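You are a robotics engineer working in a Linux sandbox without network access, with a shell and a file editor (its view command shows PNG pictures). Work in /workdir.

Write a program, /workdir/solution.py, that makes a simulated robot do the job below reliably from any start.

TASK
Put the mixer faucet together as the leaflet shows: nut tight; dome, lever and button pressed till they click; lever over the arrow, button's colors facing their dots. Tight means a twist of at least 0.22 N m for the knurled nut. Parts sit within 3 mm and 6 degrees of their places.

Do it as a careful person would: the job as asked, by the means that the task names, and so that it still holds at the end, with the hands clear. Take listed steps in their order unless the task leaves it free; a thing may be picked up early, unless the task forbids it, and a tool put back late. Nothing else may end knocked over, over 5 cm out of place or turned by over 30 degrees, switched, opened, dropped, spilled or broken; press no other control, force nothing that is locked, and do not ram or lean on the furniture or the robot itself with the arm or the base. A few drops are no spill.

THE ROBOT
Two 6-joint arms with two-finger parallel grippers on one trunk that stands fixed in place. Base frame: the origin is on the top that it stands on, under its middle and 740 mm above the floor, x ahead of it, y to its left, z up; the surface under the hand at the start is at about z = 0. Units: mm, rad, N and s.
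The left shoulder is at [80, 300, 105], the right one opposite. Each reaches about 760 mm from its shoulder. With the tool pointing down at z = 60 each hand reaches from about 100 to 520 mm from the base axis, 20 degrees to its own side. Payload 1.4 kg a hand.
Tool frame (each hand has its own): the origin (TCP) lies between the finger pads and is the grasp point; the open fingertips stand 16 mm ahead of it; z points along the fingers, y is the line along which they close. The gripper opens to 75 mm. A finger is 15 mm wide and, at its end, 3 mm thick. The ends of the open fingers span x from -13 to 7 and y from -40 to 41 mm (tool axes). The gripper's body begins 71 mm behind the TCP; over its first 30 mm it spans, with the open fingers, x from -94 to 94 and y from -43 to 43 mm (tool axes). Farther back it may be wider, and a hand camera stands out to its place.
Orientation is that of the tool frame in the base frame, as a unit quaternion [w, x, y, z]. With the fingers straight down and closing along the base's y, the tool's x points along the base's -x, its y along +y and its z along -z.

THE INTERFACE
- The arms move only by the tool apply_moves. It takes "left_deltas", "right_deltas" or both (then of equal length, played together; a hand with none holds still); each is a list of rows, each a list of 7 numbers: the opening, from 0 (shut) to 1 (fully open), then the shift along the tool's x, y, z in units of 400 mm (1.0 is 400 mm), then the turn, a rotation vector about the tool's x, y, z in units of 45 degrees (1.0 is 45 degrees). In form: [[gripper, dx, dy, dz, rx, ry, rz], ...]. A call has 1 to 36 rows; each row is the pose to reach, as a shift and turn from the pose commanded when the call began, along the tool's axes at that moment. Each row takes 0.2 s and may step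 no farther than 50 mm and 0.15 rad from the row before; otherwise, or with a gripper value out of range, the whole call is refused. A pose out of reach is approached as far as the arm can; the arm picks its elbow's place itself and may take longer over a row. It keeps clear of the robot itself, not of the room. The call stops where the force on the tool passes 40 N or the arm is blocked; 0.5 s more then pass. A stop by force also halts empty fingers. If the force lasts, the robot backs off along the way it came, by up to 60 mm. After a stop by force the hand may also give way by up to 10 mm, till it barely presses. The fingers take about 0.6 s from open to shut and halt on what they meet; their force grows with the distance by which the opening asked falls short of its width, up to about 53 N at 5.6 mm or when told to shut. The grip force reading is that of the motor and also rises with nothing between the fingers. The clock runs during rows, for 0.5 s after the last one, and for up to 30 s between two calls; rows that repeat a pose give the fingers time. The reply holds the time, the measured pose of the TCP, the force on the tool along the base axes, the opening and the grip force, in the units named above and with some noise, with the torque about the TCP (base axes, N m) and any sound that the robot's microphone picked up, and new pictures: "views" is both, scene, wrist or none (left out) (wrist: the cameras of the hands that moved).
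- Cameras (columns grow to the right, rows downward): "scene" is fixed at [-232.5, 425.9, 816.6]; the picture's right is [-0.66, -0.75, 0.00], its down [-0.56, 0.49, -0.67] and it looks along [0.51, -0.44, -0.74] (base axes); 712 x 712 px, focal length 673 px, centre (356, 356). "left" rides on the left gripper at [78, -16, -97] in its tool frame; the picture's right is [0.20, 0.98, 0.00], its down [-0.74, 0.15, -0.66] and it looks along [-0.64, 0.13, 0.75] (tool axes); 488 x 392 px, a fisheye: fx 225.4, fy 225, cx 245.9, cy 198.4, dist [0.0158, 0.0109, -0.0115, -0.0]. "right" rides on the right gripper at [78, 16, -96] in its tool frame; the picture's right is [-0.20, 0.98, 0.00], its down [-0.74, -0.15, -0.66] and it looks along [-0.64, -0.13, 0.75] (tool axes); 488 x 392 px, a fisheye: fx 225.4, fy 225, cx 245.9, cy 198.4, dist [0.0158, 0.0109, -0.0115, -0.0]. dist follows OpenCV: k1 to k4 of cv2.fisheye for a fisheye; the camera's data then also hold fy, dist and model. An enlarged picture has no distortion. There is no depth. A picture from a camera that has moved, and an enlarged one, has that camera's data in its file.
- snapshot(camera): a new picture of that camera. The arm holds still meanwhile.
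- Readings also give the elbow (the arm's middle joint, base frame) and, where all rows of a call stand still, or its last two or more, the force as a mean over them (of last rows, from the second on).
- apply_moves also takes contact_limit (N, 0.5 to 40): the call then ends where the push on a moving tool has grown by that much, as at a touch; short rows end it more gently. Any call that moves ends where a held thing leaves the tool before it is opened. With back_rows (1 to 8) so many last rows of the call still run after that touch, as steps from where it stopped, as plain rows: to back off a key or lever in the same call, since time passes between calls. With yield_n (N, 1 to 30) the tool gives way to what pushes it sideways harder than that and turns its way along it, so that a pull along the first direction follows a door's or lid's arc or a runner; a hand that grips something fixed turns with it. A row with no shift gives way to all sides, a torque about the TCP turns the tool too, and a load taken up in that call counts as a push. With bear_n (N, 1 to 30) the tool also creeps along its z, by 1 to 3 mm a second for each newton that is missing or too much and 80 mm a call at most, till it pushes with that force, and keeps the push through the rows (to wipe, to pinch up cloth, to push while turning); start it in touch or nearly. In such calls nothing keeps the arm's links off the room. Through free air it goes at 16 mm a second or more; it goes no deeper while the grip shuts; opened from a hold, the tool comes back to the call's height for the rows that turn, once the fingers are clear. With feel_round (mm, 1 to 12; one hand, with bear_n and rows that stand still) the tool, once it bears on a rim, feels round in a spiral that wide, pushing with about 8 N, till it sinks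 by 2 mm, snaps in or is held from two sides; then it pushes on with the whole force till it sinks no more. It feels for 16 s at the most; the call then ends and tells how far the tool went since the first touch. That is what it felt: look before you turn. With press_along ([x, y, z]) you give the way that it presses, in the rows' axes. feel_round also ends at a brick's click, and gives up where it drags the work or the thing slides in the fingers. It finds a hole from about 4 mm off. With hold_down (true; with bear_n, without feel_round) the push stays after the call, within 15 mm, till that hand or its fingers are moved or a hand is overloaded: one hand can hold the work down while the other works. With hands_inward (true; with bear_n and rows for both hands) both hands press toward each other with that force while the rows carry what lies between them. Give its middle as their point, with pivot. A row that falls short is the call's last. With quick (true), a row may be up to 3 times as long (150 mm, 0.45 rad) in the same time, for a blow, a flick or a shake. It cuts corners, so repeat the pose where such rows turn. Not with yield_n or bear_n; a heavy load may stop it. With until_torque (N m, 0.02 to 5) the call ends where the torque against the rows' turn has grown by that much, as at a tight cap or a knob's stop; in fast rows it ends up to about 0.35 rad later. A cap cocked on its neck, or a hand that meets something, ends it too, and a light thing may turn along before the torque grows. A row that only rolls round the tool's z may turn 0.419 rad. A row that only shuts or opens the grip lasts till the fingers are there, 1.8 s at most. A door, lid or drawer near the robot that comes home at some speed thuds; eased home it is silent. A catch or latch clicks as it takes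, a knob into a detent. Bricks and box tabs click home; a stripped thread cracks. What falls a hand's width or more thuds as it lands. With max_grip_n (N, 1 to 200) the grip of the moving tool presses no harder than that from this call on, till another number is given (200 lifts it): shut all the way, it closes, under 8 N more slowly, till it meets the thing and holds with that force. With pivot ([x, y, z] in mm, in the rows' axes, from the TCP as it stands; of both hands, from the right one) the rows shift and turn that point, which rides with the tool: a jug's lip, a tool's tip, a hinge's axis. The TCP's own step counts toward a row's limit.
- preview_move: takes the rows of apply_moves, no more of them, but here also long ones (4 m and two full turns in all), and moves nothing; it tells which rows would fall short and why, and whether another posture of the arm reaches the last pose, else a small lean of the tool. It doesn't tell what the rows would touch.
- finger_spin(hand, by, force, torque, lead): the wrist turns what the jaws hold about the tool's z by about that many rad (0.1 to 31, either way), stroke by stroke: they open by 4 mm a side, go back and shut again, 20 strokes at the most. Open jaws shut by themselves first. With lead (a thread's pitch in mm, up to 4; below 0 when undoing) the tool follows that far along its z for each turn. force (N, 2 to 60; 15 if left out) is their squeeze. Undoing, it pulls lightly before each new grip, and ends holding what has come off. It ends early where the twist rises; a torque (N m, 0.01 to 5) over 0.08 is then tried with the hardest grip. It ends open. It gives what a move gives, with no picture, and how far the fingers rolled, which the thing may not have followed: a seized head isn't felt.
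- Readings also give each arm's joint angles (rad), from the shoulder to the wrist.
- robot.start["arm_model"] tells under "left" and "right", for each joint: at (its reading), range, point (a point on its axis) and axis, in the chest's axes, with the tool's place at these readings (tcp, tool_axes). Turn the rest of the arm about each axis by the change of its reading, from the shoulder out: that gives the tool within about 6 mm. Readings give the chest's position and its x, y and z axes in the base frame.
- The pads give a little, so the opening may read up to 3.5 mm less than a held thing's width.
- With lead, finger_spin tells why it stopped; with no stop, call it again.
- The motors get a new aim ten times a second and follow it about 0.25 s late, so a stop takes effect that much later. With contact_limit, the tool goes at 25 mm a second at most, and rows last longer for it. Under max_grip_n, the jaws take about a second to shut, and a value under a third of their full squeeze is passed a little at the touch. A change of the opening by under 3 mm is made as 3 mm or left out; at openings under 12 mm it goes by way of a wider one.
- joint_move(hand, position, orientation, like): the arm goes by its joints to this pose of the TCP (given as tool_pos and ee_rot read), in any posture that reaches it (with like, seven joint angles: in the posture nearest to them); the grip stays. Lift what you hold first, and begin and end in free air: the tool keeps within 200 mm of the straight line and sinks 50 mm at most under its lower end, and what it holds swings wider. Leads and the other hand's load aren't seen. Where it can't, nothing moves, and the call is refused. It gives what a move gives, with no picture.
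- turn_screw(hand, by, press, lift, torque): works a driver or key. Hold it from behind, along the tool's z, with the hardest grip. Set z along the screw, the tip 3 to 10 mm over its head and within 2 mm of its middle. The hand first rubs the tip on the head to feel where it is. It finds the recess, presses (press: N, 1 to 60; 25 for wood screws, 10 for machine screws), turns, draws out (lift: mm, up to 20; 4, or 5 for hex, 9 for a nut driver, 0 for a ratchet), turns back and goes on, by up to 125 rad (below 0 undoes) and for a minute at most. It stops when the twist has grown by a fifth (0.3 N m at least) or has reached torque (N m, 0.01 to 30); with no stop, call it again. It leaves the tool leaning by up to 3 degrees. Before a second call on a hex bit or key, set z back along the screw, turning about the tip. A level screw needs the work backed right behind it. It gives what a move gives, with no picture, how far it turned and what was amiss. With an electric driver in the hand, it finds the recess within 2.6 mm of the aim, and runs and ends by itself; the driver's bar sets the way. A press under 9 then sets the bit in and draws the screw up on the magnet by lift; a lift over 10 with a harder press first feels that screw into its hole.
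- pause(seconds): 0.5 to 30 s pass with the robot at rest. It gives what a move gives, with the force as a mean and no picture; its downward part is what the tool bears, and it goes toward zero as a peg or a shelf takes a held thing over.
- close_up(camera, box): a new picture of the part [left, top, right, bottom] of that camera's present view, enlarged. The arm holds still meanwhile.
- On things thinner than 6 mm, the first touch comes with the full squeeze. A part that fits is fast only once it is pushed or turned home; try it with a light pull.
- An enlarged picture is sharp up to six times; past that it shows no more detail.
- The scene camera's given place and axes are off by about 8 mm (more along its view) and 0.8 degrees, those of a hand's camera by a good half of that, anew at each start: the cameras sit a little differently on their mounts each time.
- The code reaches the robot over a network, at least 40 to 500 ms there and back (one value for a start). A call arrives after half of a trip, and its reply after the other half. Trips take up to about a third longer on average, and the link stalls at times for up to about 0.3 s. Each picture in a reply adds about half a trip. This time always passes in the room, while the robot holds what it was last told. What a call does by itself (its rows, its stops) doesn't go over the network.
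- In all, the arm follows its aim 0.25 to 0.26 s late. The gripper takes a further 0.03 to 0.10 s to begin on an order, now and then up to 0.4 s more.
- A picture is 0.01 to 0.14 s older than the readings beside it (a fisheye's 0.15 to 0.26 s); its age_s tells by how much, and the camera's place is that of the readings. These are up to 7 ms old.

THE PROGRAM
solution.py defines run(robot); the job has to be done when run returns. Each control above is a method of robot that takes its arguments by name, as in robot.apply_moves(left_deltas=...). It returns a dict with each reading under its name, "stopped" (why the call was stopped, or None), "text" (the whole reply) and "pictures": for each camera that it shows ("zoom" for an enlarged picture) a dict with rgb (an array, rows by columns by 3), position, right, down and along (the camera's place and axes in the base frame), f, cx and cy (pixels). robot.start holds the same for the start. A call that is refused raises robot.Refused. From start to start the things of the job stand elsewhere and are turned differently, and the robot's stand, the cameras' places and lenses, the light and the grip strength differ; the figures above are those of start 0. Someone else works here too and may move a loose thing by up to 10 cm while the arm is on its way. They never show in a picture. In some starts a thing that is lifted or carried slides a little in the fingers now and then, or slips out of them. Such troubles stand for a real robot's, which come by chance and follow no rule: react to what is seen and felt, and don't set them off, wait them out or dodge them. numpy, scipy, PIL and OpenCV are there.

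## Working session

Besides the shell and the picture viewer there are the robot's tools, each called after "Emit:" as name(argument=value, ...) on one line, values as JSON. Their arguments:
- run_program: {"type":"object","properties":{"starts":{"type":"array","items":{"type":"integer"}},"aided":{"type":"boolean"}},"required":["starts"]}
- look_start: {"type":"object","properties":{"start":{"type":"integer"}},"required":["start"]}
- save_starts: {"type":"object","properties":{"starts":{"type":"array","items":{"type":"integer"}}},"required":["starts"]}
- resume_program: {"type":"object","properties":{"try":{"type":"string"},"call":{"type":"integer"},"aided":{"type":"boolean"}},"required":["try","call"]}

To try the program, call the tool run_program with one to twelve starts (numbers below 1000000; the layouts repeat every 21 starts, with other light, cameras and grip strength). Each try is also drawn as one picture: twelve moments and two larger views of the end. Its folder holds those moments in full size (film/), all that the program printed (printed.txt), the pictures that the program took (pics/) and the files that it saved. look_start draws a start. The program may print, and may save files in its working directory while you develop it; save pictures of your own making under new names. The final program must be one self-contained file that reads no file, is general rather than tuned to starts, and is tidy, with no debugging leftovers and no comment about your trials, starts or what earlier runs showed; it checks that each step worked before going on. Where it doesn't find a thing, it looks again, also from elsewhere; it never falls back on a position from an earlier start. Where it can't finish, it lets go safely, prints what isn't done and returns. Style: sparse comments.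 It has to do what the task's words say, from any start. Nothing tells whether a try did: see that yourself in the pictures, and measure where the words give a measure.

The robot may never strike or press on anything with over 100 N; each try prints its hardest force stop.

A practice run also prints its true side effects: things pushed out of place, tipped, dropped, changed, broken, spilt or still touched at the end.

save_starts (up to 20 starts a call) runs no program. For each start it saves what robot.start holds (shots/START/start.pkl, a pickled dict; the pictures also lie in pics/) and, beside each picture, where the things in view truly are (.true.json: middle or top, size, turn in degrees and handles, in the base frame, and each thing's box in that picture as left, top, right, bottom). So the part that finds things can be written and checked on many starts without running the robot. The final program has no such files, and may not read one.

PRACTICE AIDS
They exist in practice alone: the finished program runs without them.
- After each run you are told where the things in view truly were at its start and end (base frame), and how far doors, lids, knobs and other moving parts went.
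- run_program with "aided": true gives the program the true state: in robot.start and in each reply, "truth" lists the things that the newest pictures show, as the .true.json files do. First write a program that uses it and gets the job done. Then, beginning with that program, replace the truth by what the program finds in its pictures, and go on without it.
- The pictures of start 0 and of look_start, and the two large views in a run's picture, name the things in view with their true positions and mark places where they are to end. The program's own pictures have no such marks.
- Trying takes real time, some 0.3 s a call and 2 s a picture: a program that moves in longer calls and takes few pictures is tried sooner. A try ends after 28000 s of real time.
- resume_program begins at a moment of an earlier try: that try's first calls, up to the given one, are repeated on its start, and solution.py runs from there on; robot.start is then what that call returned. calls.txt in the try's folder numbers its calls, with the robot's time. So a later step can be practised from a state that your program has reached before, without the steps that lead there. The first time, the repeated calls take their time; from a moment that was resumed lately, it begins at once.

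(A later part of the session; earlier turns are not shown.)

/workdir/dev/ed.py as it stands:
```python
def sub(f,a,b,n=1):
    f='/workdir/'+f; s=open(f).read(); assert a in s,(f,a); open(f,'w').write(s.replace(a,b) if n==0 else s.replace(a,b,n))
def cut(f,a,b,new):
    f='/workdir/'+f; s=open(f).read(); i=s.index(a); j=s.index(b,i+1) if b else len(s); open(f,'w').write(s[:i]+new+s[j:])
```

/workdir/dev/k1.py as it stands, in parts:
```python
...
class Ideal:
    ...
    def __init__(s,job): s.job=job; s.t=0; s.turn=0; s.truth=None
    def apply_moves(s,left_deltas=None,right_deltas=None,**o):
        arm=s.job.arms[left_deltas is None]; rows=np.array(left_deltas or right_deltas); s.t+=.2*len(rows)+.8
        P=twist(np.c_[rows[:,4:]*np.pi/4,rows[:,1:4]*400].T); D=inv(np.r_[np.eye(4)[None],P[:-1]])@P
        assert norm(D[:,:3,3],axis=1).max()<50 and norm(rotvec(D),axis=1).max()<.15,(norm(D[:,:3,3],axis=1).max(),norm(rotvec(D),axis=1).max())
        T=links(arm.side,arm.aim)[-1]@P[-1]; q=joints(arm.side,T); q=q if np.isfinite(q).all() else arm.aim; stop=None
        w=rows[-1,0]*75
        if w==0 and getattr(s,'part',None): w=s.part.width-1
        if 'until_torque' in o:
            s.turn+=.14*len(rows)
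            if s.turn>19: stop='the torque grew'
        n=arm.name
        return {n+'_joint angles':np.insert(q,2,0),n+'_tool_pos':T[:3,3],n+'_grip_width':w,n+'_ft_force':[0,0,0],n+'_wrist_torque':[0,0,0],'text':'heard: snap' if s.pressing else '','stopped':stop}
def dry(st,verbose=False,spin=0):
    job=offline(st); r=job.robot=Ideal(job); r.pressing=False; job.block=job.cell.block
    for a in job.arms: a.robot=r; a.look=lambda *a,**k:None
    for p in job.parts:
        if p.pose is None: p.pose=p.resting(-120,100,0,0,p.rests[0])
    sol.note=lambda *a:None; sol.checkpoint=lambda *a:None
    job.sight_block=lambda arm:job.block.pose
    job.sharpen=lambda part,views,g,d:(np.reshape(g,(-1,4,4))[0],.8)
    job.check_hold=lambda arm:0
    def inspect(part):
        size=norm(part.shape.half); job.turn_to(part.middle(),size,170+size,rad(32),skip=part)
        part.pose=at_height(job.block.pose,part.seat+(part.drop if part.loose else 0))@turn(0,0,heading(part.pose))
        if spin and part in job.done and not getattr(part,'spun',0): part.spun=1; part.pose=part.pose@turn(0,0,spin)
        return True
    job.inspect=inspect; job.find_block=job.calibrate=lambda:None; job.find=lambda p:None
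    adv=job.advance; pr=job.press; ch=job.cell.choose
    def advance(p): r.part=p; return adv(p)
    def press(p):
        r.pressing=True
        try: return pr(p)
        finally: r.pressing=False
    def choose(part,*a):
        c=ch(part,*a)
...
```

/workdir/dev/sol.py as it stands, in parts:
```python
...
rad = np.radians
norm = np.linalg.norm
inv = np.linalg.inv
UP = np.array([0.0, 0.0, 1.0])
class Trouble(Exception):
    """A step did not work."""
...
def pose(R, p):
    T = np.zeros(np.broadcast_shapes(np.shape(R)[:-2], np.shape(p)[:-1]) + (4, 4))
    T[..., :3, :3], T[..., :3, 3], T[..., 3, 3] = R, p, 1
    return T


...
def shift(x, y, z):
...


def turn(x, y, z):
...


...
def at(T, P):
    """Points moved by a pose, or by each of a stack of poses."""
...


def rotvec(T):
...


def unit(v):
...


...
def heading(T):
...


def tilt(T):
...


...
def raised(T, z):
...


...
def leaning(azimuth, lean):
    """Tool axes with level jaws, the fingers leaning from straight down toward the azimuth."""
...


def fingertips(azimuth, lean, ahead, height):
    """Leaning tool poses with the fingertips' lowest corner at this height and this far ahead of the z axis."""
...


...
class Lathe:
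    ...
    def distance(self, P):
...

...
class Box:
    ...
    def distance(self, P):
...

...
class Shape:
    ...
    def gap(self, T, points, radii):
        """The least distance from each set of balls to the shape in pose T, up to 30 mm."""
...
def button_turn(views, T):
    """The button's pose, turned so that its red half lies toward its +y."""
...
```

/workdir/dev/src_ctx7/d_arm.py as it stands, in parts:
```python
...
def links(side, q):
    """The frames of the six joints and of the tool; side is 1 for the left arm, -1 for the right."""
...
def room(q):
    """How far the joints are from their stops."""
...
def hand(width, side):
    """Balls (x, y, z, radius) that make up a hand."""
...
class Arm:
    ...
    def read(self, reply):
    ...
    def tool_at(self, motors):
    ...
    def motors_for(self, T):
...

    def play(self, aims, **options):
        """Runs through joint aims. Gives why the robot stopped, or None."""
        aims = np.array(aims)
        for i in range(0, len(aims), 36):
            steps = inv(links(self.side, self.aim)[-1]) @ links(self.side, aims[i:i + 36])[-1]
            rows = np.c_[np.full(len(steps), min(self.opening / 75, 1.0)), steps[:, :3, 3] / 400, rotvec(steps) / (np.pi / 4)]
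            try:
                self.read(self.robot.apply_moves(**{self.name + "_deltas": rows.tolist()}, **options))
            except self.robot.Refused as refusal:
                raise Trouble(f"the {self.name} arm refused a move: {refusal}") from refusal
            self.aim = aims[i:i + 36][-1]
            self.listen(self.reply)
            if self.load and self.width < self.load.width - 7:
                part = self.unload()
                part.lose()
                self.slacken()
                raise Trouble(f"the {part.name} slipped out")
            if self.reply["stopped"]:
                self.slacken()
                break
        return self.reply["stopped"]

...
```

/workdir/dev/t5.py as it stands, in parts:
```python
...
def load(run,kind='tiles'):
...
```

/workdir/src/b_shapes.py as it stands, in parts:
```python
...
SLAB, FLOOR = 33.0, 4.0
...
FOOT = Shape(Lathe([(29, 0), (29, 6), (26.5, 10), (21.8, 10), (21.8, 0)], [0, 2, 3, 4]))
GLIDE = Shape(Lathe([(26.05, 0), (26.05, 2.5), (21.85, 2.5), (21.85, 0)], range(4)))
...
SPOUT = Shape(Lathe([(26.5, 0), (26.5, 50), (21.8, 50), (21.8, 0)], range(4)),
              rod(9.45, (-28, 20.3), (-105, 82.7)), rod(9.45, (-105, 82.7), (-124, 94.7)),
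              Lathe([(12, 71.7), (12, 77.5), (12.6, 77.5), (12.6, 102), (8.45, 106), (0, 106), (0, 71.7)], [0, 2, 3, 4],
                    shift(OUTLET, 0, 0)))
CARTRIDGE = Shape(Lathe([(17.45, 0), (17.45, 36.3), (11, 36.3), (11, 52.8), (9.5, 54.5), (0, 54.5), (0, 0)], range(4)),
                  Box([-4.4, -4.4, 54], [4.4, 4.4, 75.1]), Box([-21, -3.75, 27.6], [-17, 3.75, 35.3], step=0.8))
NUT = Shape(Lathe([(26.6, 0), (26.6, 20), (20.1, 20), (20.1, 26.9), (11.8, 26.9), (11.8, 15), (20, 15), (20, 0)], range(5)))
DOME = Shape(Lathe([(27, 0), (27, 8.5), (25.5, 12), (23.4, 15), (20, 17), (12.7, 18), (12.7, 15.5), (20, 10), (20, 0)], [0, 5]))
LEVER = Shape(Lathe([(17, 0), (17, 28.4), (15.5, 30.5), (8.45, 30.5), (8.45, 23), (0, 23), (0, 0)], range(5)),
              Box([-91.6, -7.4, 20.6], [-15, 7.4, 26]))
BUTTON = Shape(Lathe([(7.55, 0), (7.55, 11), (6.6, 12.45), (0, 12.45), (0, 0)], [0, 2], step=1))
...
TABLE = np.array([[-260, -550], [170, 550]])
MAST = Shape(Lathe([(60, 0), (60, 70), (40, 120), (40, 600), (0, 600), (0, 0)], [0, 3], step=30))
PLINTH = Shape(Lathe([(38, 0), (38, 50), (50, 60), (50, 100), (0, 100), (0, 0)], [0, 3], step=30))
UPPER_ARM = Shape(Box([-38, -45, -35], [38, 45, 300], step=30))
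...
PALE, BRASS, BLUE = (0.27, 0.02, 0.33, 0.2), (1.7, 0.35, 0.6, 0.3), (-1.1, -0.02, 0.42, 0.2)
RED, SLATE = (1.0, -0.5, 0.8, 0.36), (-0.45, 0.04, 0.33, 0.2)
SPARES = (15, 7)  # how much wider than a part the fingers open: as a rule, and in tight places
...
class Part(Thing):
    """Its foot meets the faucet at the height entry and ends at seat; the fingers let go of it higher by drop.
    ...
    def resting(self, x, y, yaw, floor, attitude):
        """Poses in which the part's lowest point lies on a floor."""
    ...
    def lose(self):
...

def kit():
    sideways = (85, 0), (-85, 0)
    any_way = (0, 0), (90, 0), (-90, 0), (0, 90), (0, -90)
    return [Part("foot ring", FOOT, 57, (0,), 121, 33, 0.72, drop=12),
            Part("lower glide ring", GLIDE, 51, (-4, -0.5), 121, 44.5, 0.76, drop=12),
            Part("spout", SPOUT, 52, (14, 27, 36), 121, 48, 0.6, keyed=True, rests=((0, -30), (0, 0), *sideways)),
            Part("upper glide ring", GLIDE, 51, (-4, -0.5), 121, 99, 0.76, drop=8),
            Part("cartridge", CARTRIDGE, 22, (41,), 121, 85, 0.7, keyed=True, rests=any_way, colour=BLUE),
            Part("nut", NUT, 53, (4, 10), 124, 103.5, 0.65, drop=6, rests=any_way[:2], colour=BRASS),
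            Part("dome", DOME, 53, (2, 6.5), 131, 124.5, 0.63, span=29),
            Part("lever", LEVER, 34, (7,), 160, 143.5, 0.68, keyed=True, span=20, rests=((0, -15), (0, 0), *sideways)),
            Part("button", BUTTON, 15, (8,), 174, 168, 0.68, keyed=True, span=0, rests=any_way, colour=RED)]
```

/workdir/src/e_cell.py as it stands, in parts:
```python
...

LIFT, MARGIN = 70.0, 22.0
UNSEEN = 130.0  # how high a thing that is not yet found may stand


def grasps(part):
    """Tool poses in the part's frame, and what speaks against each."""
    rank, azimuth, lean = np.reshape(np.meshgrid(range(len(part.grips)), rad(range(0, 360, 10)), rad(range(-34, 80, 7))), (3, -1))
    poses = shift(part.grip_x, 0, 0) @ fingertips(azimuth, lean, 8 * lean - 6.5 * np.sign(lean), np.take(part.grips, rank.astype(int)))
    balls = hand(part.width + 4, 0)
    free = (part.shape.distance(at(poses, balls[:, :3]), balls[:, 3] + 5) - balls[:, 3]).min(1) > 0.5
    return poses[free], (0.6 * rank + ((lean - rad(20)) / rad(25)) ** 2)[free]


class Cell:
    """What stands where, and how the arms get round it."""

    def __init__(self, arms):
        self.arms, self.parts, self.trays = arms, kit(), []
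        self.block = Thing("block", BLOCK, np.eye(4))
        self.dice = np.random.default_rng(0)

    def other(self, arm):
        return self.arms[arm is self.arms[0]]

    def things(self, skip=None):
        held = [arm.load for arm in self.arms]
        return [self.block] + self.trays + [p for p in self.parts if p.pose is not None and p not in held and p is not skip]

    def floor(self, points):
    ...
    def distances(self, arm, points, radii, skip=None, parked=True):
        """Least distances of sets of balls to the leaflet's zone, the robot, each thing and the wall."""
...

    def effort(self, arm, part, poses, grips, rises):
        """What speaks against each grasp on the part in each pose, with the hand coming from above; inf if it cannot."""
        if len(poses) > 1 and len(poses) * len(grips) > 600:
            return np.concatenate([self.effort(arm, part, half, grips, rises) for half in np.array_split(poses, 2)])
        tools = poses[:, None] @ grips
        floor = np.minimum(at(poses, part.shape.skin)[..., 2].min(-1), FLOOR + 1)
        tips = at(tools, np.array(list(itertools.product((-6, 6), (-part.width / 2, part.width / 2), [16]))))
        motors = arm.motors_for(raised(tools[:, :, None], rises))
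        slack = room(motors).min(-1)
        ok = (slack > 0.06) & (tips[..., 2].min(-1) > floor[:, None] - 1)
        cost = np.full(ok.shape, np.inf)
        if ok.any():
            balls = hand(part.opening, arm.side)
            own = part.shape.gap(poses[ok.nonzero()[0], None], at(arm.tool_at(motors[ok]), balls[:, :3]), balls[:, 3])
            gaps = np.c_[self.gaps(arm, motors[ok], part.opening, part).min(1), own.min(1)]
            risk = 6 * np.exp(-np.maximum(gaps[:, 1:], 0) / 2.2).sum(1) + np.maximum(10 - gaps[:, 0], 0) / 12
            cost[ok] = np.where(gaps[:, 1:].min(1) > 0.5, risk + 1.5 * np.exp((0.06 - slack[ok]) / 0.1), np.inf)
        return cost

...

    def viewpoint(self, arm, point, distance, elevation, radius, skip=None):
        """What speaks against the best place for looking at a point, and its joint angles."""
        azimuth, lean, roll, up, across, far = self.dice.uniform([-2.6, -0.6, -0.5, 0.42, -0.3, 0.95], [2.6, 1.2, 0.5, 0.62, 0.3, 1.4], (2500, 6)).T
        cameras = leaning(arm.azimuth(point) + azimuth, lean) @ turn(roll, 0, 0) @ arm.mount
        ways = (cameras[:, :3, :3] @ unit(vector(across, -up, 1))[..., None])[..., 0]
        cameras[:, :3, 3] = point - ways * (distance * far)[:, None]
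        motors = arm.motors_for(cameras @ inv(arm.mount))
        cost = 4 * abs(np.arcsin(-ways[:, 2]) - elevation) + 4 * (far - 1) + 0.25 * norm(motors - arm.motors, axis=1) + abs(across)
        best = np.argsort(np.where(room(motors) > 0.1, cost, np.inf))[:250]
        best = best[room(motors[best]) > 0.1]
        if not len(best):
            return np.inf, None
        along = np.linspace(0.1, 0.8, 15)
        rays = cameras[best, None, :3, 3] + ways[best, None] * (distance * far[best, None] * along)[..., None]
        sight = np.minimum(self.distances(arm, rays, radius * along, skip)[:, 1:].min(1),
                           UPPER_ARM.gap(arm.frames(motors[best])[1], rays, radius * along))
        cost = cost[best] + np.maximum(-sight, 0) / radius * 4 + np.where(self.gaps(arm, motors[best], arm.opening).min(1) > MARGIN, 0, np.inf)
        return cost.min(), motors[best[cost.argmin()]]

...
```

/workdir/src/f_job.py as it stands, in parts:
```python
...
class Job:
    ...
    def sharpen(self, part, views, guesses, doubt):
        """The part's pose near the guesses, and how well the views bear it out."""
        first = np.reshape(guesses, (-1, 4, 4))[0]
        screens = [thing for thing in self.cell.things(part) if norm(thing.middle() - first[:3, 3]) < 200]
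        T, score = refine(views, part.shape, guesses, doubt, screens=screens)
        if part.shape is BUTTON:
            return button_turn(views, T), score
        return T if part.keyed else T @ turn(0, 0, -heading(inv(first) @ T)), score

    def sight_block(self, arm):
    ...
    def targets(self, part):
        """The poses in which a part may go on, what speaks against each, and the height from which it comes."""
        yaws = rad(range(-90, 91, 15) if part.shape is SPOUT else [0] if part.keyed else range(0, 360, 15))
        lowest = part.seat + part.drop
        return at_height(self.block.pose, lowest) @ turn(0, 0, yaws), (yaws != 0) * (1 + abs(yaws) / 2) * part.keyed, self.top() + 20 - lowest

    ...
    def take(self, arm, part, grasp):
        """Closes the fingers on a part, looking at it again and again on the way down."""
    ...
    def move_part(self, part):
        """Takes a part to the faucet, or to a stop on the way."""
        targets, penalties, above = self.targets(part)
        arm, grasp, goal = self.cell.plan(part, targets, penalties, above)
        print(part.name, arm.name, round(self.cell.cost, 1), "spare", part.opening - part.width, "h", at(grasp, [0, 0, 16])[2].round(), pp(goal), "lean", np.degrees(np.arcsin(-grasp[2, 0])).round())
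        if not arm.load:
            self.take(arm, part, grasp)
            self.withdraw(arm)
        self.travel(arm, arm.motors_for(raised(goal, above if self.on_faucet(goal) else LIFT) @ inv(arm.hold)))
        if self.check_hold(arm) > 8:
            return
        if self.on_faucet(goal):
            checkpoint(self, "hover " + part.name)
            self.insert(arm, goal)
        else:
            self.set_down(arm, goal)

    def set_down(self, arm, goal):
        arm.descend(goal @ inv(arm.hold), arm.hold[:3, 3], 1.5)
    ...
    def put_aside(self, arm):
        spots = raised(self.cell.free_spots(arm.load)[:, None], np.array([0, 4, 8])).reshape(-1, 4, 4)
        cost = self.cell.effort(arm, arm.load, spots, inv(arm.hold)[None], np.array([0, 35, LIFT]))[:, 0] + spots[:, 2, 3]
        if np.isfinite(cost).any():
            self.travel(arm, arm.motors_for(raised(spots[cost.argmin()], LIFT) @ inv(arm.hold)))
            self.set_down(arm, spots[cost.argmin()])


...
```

```bash
cd /workdir/dev; python3 - <<'E'
from ed import *
cut('src/b_shapes.py',"def kit():",None,'''def kit():
    sideways = (85, 0), (-85, 0)
    any_way = (0, 0), (90, 0), (-90, 0), (0, 90), (0, -90), (180, 0)
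    return [Part("foot ring", FOOT, 57, (0,), 121, 33, 0.72, drop=12),
            Part("lower glide ring", GLIDE, 51, (-4, -0.5), 121, 44.5, 0.76, drop=12),
            Part("spout", SPOUT, 52, (14, 27, 36), 121, 48, 0.6, keyed=True, rests=((0, -30), (0, 0), *sideways), waists=(25, 43)),
            Part("upper glide ring", GLIDE, 51, (-4, -0.5), 121, 99, 0.76, drop=8),
            Part("cartridge", CARTRIDGE, 22, (41,), 121, 85, 0.7, keyed=True, rests=any_way[:5], waists=(45, 49), colour=BLUE),
            Part("nut", NUT, 53, (4, 10), 124, 103.5, 0.65, drop=6, rests=((0, 0), (90, 0), (180, 0)), waists=(8, 14), colour=BRASS),
            Part("dome", DOME, 53, (2, 6.5), 131, 124.5, 0.63, span=29),
            Part("lever", LEVER, 34, (7,), 160, 143.5, 0.68, keyed=True, span=20, rests=((0, -15), (0, 0), *sideways, (177, 0)),
                 waists=(7, 12)),
            Part("button", BUTTON, 15, (8,), 174, 167.5, 0.68, keyed=True, span=0, rests=any_way, waists=(5, 7.5), colour=RED)]


''')
sub('src/b_shapes.py',"[0, 3], step=30))\nUPPER_ARM","[0, 3], step=30),\n               Box([-36, -100, 0], [36, 100, 20], step=30))\nUPPER_ARM")
sub('src/d_arm.py','''    def play(self, aims, **options):''','''    def rows(self, aims):
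        steps = inv(links(self.side, self.aim)[-1]) @ links(self.side, aims)[-1]
        rows = np.c_[np.full(len(steps), min(self.opening / 75, 1.0)), steps[:, :3, 3] / 400, rotvec(steps) / (np.pi / 4)]
        return {self.name + "_deltas": rows.tolist()}

    def allows(self, T):
        """Whether the robot, which keeps its hands off its body, lets the tool come down to this pose with a little to spare."""
        nearer = shift(*6 * unit((self.base - T[:3, 3]) * [1, 1, 0])) @ T
        aims = self.motors_for(np.array([raised(T, 35), T, nearer]))
        aims = np.r_[np.linspace(self.aim, aims[0], 7)[1:-1], aims[room(aims) > 0]]
        try:
            short, _, why = self.robot.preview_move(**self.rows(aims))["text"].partition("(")
        except self.robot.Refused:
            return True
        return "body" not in why or not set(short) & set("678")

    def play(self, aims, **options):''')
sub('src/d_arm.py','''            steps = inv(links(self.side, self.aim)[-1]) @ links(self.side, aims[i:i + 36])[-1]
            rows = np.c_[np.full(len(steps), min(self.opening / 75, 1.0)), steps[:, :3, 3] / 400, rotvec(steps) / (np.pi / 4)]
            try:
                self.read(self.robot.apply_moves(**{self.name + "_deltas": rows.tolist()}, **options))
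''','''            try:
                self.read(self.robot.apply_moves(**self.rows(aims[i:i + 36]), **options))
''')
cut('src/e_cell.py',"def grasps(part):","class Cell",'''def grasps(part):
    """Tool poses in the part's frame, and what speaks against each. A round part gets those of one azimuth only."""
    rank, lean = np.reshape(np.meshgrid(range(len(part.grips)), rad(range(-34, 80, 7))), (2, -1))
    poses = fingertips(0, lean, 8 * lean - 6.5 * np.sign(lean), np.take(part.grips, rank.astype(int)))
    dislike = 0.6 * rank + ((lean - rad(20)) / rad(25)) ** 2
    if part.fallen and part.waists:
        waist, lean = np.reshape(np.meshgrid(part.waists, rad(range(-180, 180, 8))), (2, -1))
        poses, dislike = shift(0, 0, waist) @ leaning(0, lean) @ shift(0, 0, min(part.width / 4, 6) - 16), 0 * lean
    azimuths = rad(range(0, 360, 10) if part.keyed else [0])
    poses = (shift(part.grip_x, 0, 0) @ turn(0, 0, azimuths)[:, None] @ poses).reshape(-1, 4, 4)
    balls = hand(part.width + 4, 0)
    free = (part.shape.distance(at(poses, balls[:, :3]), balls[:, 3] + 5) - balls[:, 3]).min(1) > 0.5
    return poses[free], np.tile(dislike, len(azimuths))[free]


def spread(edges, places):
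    """Least costs of getting to each place and each hold, from given costs at places. Edges: by arm, place and grasp."""
    for _ in range(4):
        holds = (places[:, None] + edges).min(1, keepdims=True)
        places = np.minimum(places, (holds + edges).min((0, 2)))
    return places[:, None], holds


''')
cut('src/e_cell.py',"    def effort(self","    def viewpoint(",'''    def strain(self, arm, part, poses, grips, rises):
        """What the floor and the arm's reach have against grasps on the part in these poses; inf if they rule one out."""
        tools = poses @ grips
        floor = np.minimum(at(poses, part.shape.skin)[..., 2].min(-1), FLOOR + 1)
        corners = [(x, side * part.width / 2, z) for x, z in ((-6, 16), (6, 16), (-96, -58), (100, -88)) for side in (1, -1)]
        ok = at(tools, corners)[..., 2].min(-1) > floor - 1
        slack = np.zeros(ok.shape)
        if ok.any():
            slack[ok] = room(arm.motors_for(raised(tools[ok][:, None], rises[[0, -1]]))).min(-1)
        return np.where(slack > 0.06, 1.5 * np.exp((0.06 - slack) / 0.1) + 4 * tools[..., 2, 1] ** 2, np.inf)

    def risk(self, arm, part, poses, grips, rises):
        """What the things around have against each pair of a pose and a grasp, with the hand coming from above."""
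        motors = np.nan_to_num(arm.motors_for(raised((poses @ grips)[:, None], rises)))
        balls = hand(part.opening, arm.side)
        own = part.shape.gap(poses[:, None], at(arm.tool_at(motors), balls[:, :3]), balls[:, 3])
        gaps = np.c_[self.gaps(arm, motors, part.opening, part).min(1), own.min(1)]
        risk = 6 * np.exp(-np.maximum(gaps[:, 1:], 0) / 2.2).sum(1) + np.maximum(10 - gaps[:, 0], 0) / 12
        return np.where(gaps[:, 1:].min(1) > 0.5, risk, np.inf)

    def effort(self, arm, part, poses, grips):
        """Strain and risk together, by pose and grasp."""
        cost = self.strain(arm, part, poses[:, None], grips, RISES)
        pairs = np.argwhere(np.isfinite(cost))
        for first in range(0, len(pairs), 400):
            p, g = pairs[first:first + 400].T
            cost[p, g] += self.risk(arm, part, poses[p], grips[g], RISES)
        return cost

    def choose(self, part, poses, grips, dislike):
        """The arm and grasp that suit the part in all these poses, or None."""
        costs = [self.effort(arm, part, poses, grips).max(0) + dislike + norm(arm.base - part.pose[:3, 3]) / 200
                 + self.dice.uniform(0, 0.2, len(grips)) for arm in self.arms]
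        index, grip = np.unravel_index(np.argmin(costs), np.shape(costs))
        return (self.arms[index], grips[grip]) if np.isfinite(costs).any() else None

    def free_spots(self, part, attitude):
        """Poses in which the part could be set down."""
        grid = np.stack(np.meshgrid(np.arange(-170, 70, 15), np.arange(-420, 421, 15), [0]), -1).reshape(-1, 3)
        grid = grid[self.distances(self.arms[0], grid[:, None] + 9 * UP, np.array([40]), part).min(-1) > 5]
        wishes = np.array([part.pose[:3, 3], [-125, 0, 0], [-40, 140, 0], [-40, -140, 0]])
        spots = grid[np.unique(norm(grid[:, None] - wishes, axis=-1).argmin(0))]
        yaws = rad(range(0, 360, 20) if part.keyed or tilt(attitude) > 0.1 else [0])
        poses = part.resting(*spots.T[:2, :, None], yaws, self.floor(spots)[:, None], attitude).reshape(-1, 4, 4)
        poses = poses[self.distances(self.arms[0], at(poses, part.shape.skin), np.zeros(1), part).min(-1) > 12]
        return poses[np.ptp(self.floor(at(poses, part.shape.skin)), axis=1) == 0]

    def ways_up(self, part):
        """Poses that take a fallen part a quarter turn toward standing, and what speaks against each. It may tip the rest of the way."""
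        rests = part.rests[:1] if tilt(part.pose) < rad(125) else [rest for rest in part.rests if abs(rest[2, 2]) < 0.3]
        ways = [(T, tip / 8) for rest in rests for tip in (0, 12, 24)
                for T in self.free_spots(part, rest @ turn(*rad(tip) * unit(np.cross(part.pose[2, :3], rest[2, :3]))))]
        return np.reshape([T for T, _ in ways], (-1, 4, 4)), np.array([penalty for _, penalty in ways])

    def plan(self, part, targets, penalties, above):
        """Gives the arm and grasp that move the part, and its next pose: one of the targets, or a stop on the way."""
        plans = []
        for roundabout, (rank, spare) in itertools.product((False, True), enumerate(SPARES)):
            part.opening = part.width + spare
            stops = self.free_spots(part, pose(part.pose[:3, :3], 0) if part.fallen else part.rests[0]) if roundabout else targets[:0]
            cost, *plan = self.cheapest(part, targets, penalties, above, stops)
            plans.append((cost + 2.5 * rank, part.opening, plan))
            self.cost, part.opening, plan = min(plans, key=lambda p: p[0])
            if self.cost < 8:
                break
        if not np.isfinite(self.cost):
            raise Trouble(f"no hand can move the {part.name}")
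        return plan

    def cheapest(self, part, targets, penalties, above, stops):
        """Searches the graph of places and holds. The risk of a link is worked out only once it lies on a promising way."""
        grips, dislike = grasps(part)
        holders = [arm for arm in self.arms if arm.load]
        if holders:
            grips, dislike = np.r_[[inv(holders[0].hold)], grips], np.r_[0, dislike]
        places = np.r_[[part.pose], targets, stops][:, None] @ turn(0, 0, rad([0] if part.keyed else range(0, 360, 10)))
        rises = np.array([RISES] + [[0, 15, above / 2, above]] * len(targets) + [RISES] * len(stops))
        start, end = np.full((2, len(places)), np.inf)
        start[0], end[1:len(targets) + 1] = 0, penalties
        # Links are indexed by arm, place, the round part's turn about its axis, and grasp.
        cost = np.array([[self.strain(arm, part, poses[:, None], grips, heights) for poses, heights in zip(places, rises)] for arm in self.arms])
        cost += (dislike + 1) / 2 + self.dice.uniform(0, 0.02, cost.shape)
        for T in part.failed_grasps:
            cost[:, 0] += 5 * np.exp(-(norm(rotvec(inv(T) @ places[0][:, None] @ grips), axis=-1) / 0.3) ** 2)
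        known, refusals = np.isinf(cost), 0
        if holders:
            cost[:, 0], known[:, 0] = np.inf, True
            cost[self.arms.index(holders[0]), 0, 0, 0] = 0
        while True:
            (to_place, to_hold), (from_place, from_hold) = (spread(cost.min(2), ends) for ends in (start, end))
            if np.isinf(from_place[0, 0]):
                return (np.inf,)
            through = cost + np.minimum(to_place + from_hold, to_hold + from_place)[:, :, None]
            through[:, 0] -= 2
            links_ = np.argwhere(~known & (through < from_place[0, 0] + 1))
            links_ = links_[np.argsort(through[tuple(links_.T)])[:400]]
            if len(links_) and through[tuple(links_[0])] < from_place[0, 0] + 1e-6:
                for a, arm in enumerate(self.arms):
                    _, p, t, g = links_[links_[:, 0] == a].T
                    if len(p):
                        cost[a, p, t, g] += self.risk(arm, part, places[p, t], grips[g], rises[p])
                known[tuple(links_.T)] = True
                continue
            a, spin, g = np.unravel_index((cost[:, 0] + from_hold).argmin(), cost[:, 0].shape)
            p, t = np.unravel_index((cost[a, 1:, :, g] + from_place[1:]).argmin(), cost[a, 1:, :, g].shape)
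            refused = [(a, *place, g) for place in [(0, spin), (p + 1, t)][len(holders):]
                       if refusals < 80 and not self.arms[a].allows(places[place] @ grips[g])]
            if not refused:
                relabel = inv(part.pose) @ places[0, spin]
                return from_place[0, 0], self.arms[a], relabel @ grips[g], places[p + 1, t] @ inv(relabel)
            cost[refused[0]], refusals = np.inf, refusals + 1

''')
sub('src/e_cell.py',"LIFT, MARGIN = 70.0, 22.0\n","LIFT, MARGIN = 70.0, 22.0\nRISES = np.array([0, 12, 35, LIFT])\n")
sub('src/f_job.py',"""        yaws = rad(range(-90, 91, 15) if part.shape is SPOUT else [0] if part.keyed else range(0, 360, 15))
""","""        if part.fallen:
            return *self.cell.ways_up(part), LIFT
        yaws = rad(range(-90, 91, 15) if part.shape is SPOUT else [0])
""")
sub('src/f_job.py',"(yaws != 0) * (1 + abs(yaws) / 2) * part.keyed,","(yaws != 0) + abs(yaws) / 2,")
sub('src/f_job.py','''"""The poses in which a part may go on, what''','''"""The poses that a part should get to next, what''')
sub('src/f_job.py',"""        spots = raised(self.cell.free_spots(arm.load)[:, None], np.array([0, 4, 8])).reshape(-1, 4, 4)
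        cost = self.cell.effort(arm, arm.load, spots, inv(arm.hold)[None], np.array([0, 35, LIFT]))[:, 0] + spots[:, 2, 3]
""","""        spots = np.concatenate([self.cell.free_spots(arm.load, attitude) for attitude in (arm.load.rests[0], pose(arm.load.pose[:3, :3], 0))])
        spins = turn(0, 0, rad([0] if arm.load.keyed else range(0, 360, 20)))
        spots = raised((spots[:, None] @ spins)[:, :, None], np.array([0, 4, 8])).reshape(-1, 4, 4)
        cost = self.cell.effort(arm, arm.load, spots, inv(arm.hold)[None])[:, 0] + spots[:, 2, 3]
""")
sub('src/f_job.py',"""        else:
            self.set_down(arm, goal)
""","""        else:
            fallen = part.fallen
            self.set_down(arm, goal)
            if fallen:
                part.lose()
""")
sub('src/f_job.py',"""        if part.shape is BUTTON:
            return button_turn(views, T), score
        return T if part.keyed else T @ turn(0, 0, -heading(inv(first) @ T)), score
""","""        if part.shape is BUTTON and not part.fallen:
            return button_turn(views, T), score
        return T if part.keyed and part.shape is not BUTTON else T @ turn(0, 0, -heading(inv(first) @ T)), score
""")
sub('dev/k1.py',"    def apply_moves(","    def preview_move(s,**k): return {'text':'every row is in reach'}\n    def apply_moves(")
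sub('dev/k1.py',"job.find=lambda p:None","job.find=lambda p:settle(job,p)")
sub('dev/k1.py',"def dry(",'''def settle(job,p):
    if p.pose is not None: return
    T=p.last_seen; r=max(p.rests,key=lambda r:r[2,:3]@T[2,:3]); c=np.cross(r[2,:3],T[2,:3]); a=np.arcsin(norm(c))
    if abs(T[2,2])<.35 and abs(r[2,2])<.3 and p.shape in (BUTTON,CARTRIDGE,NUT): a=0
    p.pose=p.resting(*T[:2,3],0,job.cell.floor(T[:3,3]),pose(T[:3,:3],0)@turn(*a*unit(c)))
def dry(''')
E
python3 build.py; for s in 0 6; do python3 k1.py $s > /tmp/k$s.txt & done; wait; cat /tmp/k0.txt /tmp/k6.txt
```

```text
start 0 sim 700 cpu 29 rss 251
   foot ring right 2.6 spare 15 h 4.0 [-0. -0. 45.] yaw 0.0 tilt 0.0 lean 43.0
   lower glide ring left 2.7 spare 15 h -2.0 [-0.  -0.  56.5] yaw -60.0 tilt 0.0 lean 22.0
   spout left 3.8 spare 15 h 17.0 [ 0.  0. 48.] yaw -30.0 tilt 0.0 lean 29.0
   choose spout ('right', np.float64(22.0), array([ 2.,  1., 16.]))
   upper glide ring left 3.3 spare 15 h -2.0 [  0.   0. 107.] yaw -50.0 tilt 0.0 lean 15.0
   cartridge right 3.3 spare 15 h 44.0 [ 0.  0. 85.] yaw 0.0 tilt 0.0 lean 29.0
   nut right 2.1 spare 15 h 7.0 [  0.    0.  109.5] yaw 20.0 tilt 0.0 lean 29.0
   dome right 2.6 spare 15 h 9.0 [ -0.   -0.  124.5] yaw 10.0 tilt 0.0 lean 29.0
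   choose dome ('right', np.float64(27.0), array([ 5.,  3., 24.]))
   lever right 3.9 spare 15 h 9.0 [ -95.   -120.      4.39] yaw -40.0 tilt 15.0 lean 15.0
   lever left 2.0 spare 15 h 10.0 [  0.   -0.  143.5] yaw 0.0 tilt 0.0 lean 29.0
   choose lever ('right', np.float64(34.0), array([ 3.,  4., 37.]))
   button right 4.9 spare 15 h 11.0 [ -0.   -0.  167.5] yaw -0.0 tilt 0.0 lean 29.0
   choose button ('right', np.float64(34.0), array([ 3.,  4., 19.]))
   choose spout ('right', np.float64(29.0), array([-128.,    1.,   91.]))
   choose lever ('right', np.float64(29.0), array([ 2.,  1., 10.]))
   OK
start 6 sim 713 cpu 77 rss 251
   foot ring right 2.7 spare 15 h 4.0 [ 0.  0. 45.] yaw 90.0 tilt 0.0 lean 43.0
   lower glide ring left 2.7 spare 15 h -1.0 [ 0.   0.  56.5] yaw -70.0 tilt 0.0 lean 29.0
   spout left 8.7 spare 15 h 44.0 [-110.   -120.     20.01] yaw -165.7 tilt 40.6 lean 80.0
   spout right 4.5 spare 15 h 17.0 [-0. -0. 48.] yaw -90.0 tilt 0.0 lean 29.0
   choose spout ('right', np.float64(15.0), array([ 1.,  1., 16.]))
   upper glide ring left 3.2 spare 15 h -1.0 [  0.   0. 107.] yaw -60.0 tilt 0.0 lean 29.0
   cartridge right 3.3 spare 15 h 43.0 [ 0.  0. 85.] yaw 0.0 tilt 0.0 lean 22.0
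   nut right 2.1 spare 15 h 6.0 [ -0.    0.  109.5] yaw 50.0 tilt 0.0 lean 22.0
   dome right 2.6 spare 15 h 9.0 [  0.    0.  124.5] yaw 80.0 tilt 0.0 lean 22.0
   choose dome ('right', np.float64(20.0), array([ 4., -4., 23.]))
   lever right 3.5 spare 15 h 9.0 [  0.   -0.  143.5] yaw -0.0 tilt 0.0 lean 15.0
   choose lever ('right', np.float64(27.0), array([ 5.,  3., 36.]))
   button right 4.9 spare 15 h 11.0 [  0.    0.  167.5] yaw -0.0 tilt 0.0 lean 29.0
   choose button ('right', np.float64(27.0), array([ 4.,  3., 18.]))
   choose spout ('right', np.float64(36.0), array([-127.,    1.,   92.]))
   choose lever ('right', np.float64(29.0), array([ 2.,  1., 10.]))
   OK
```

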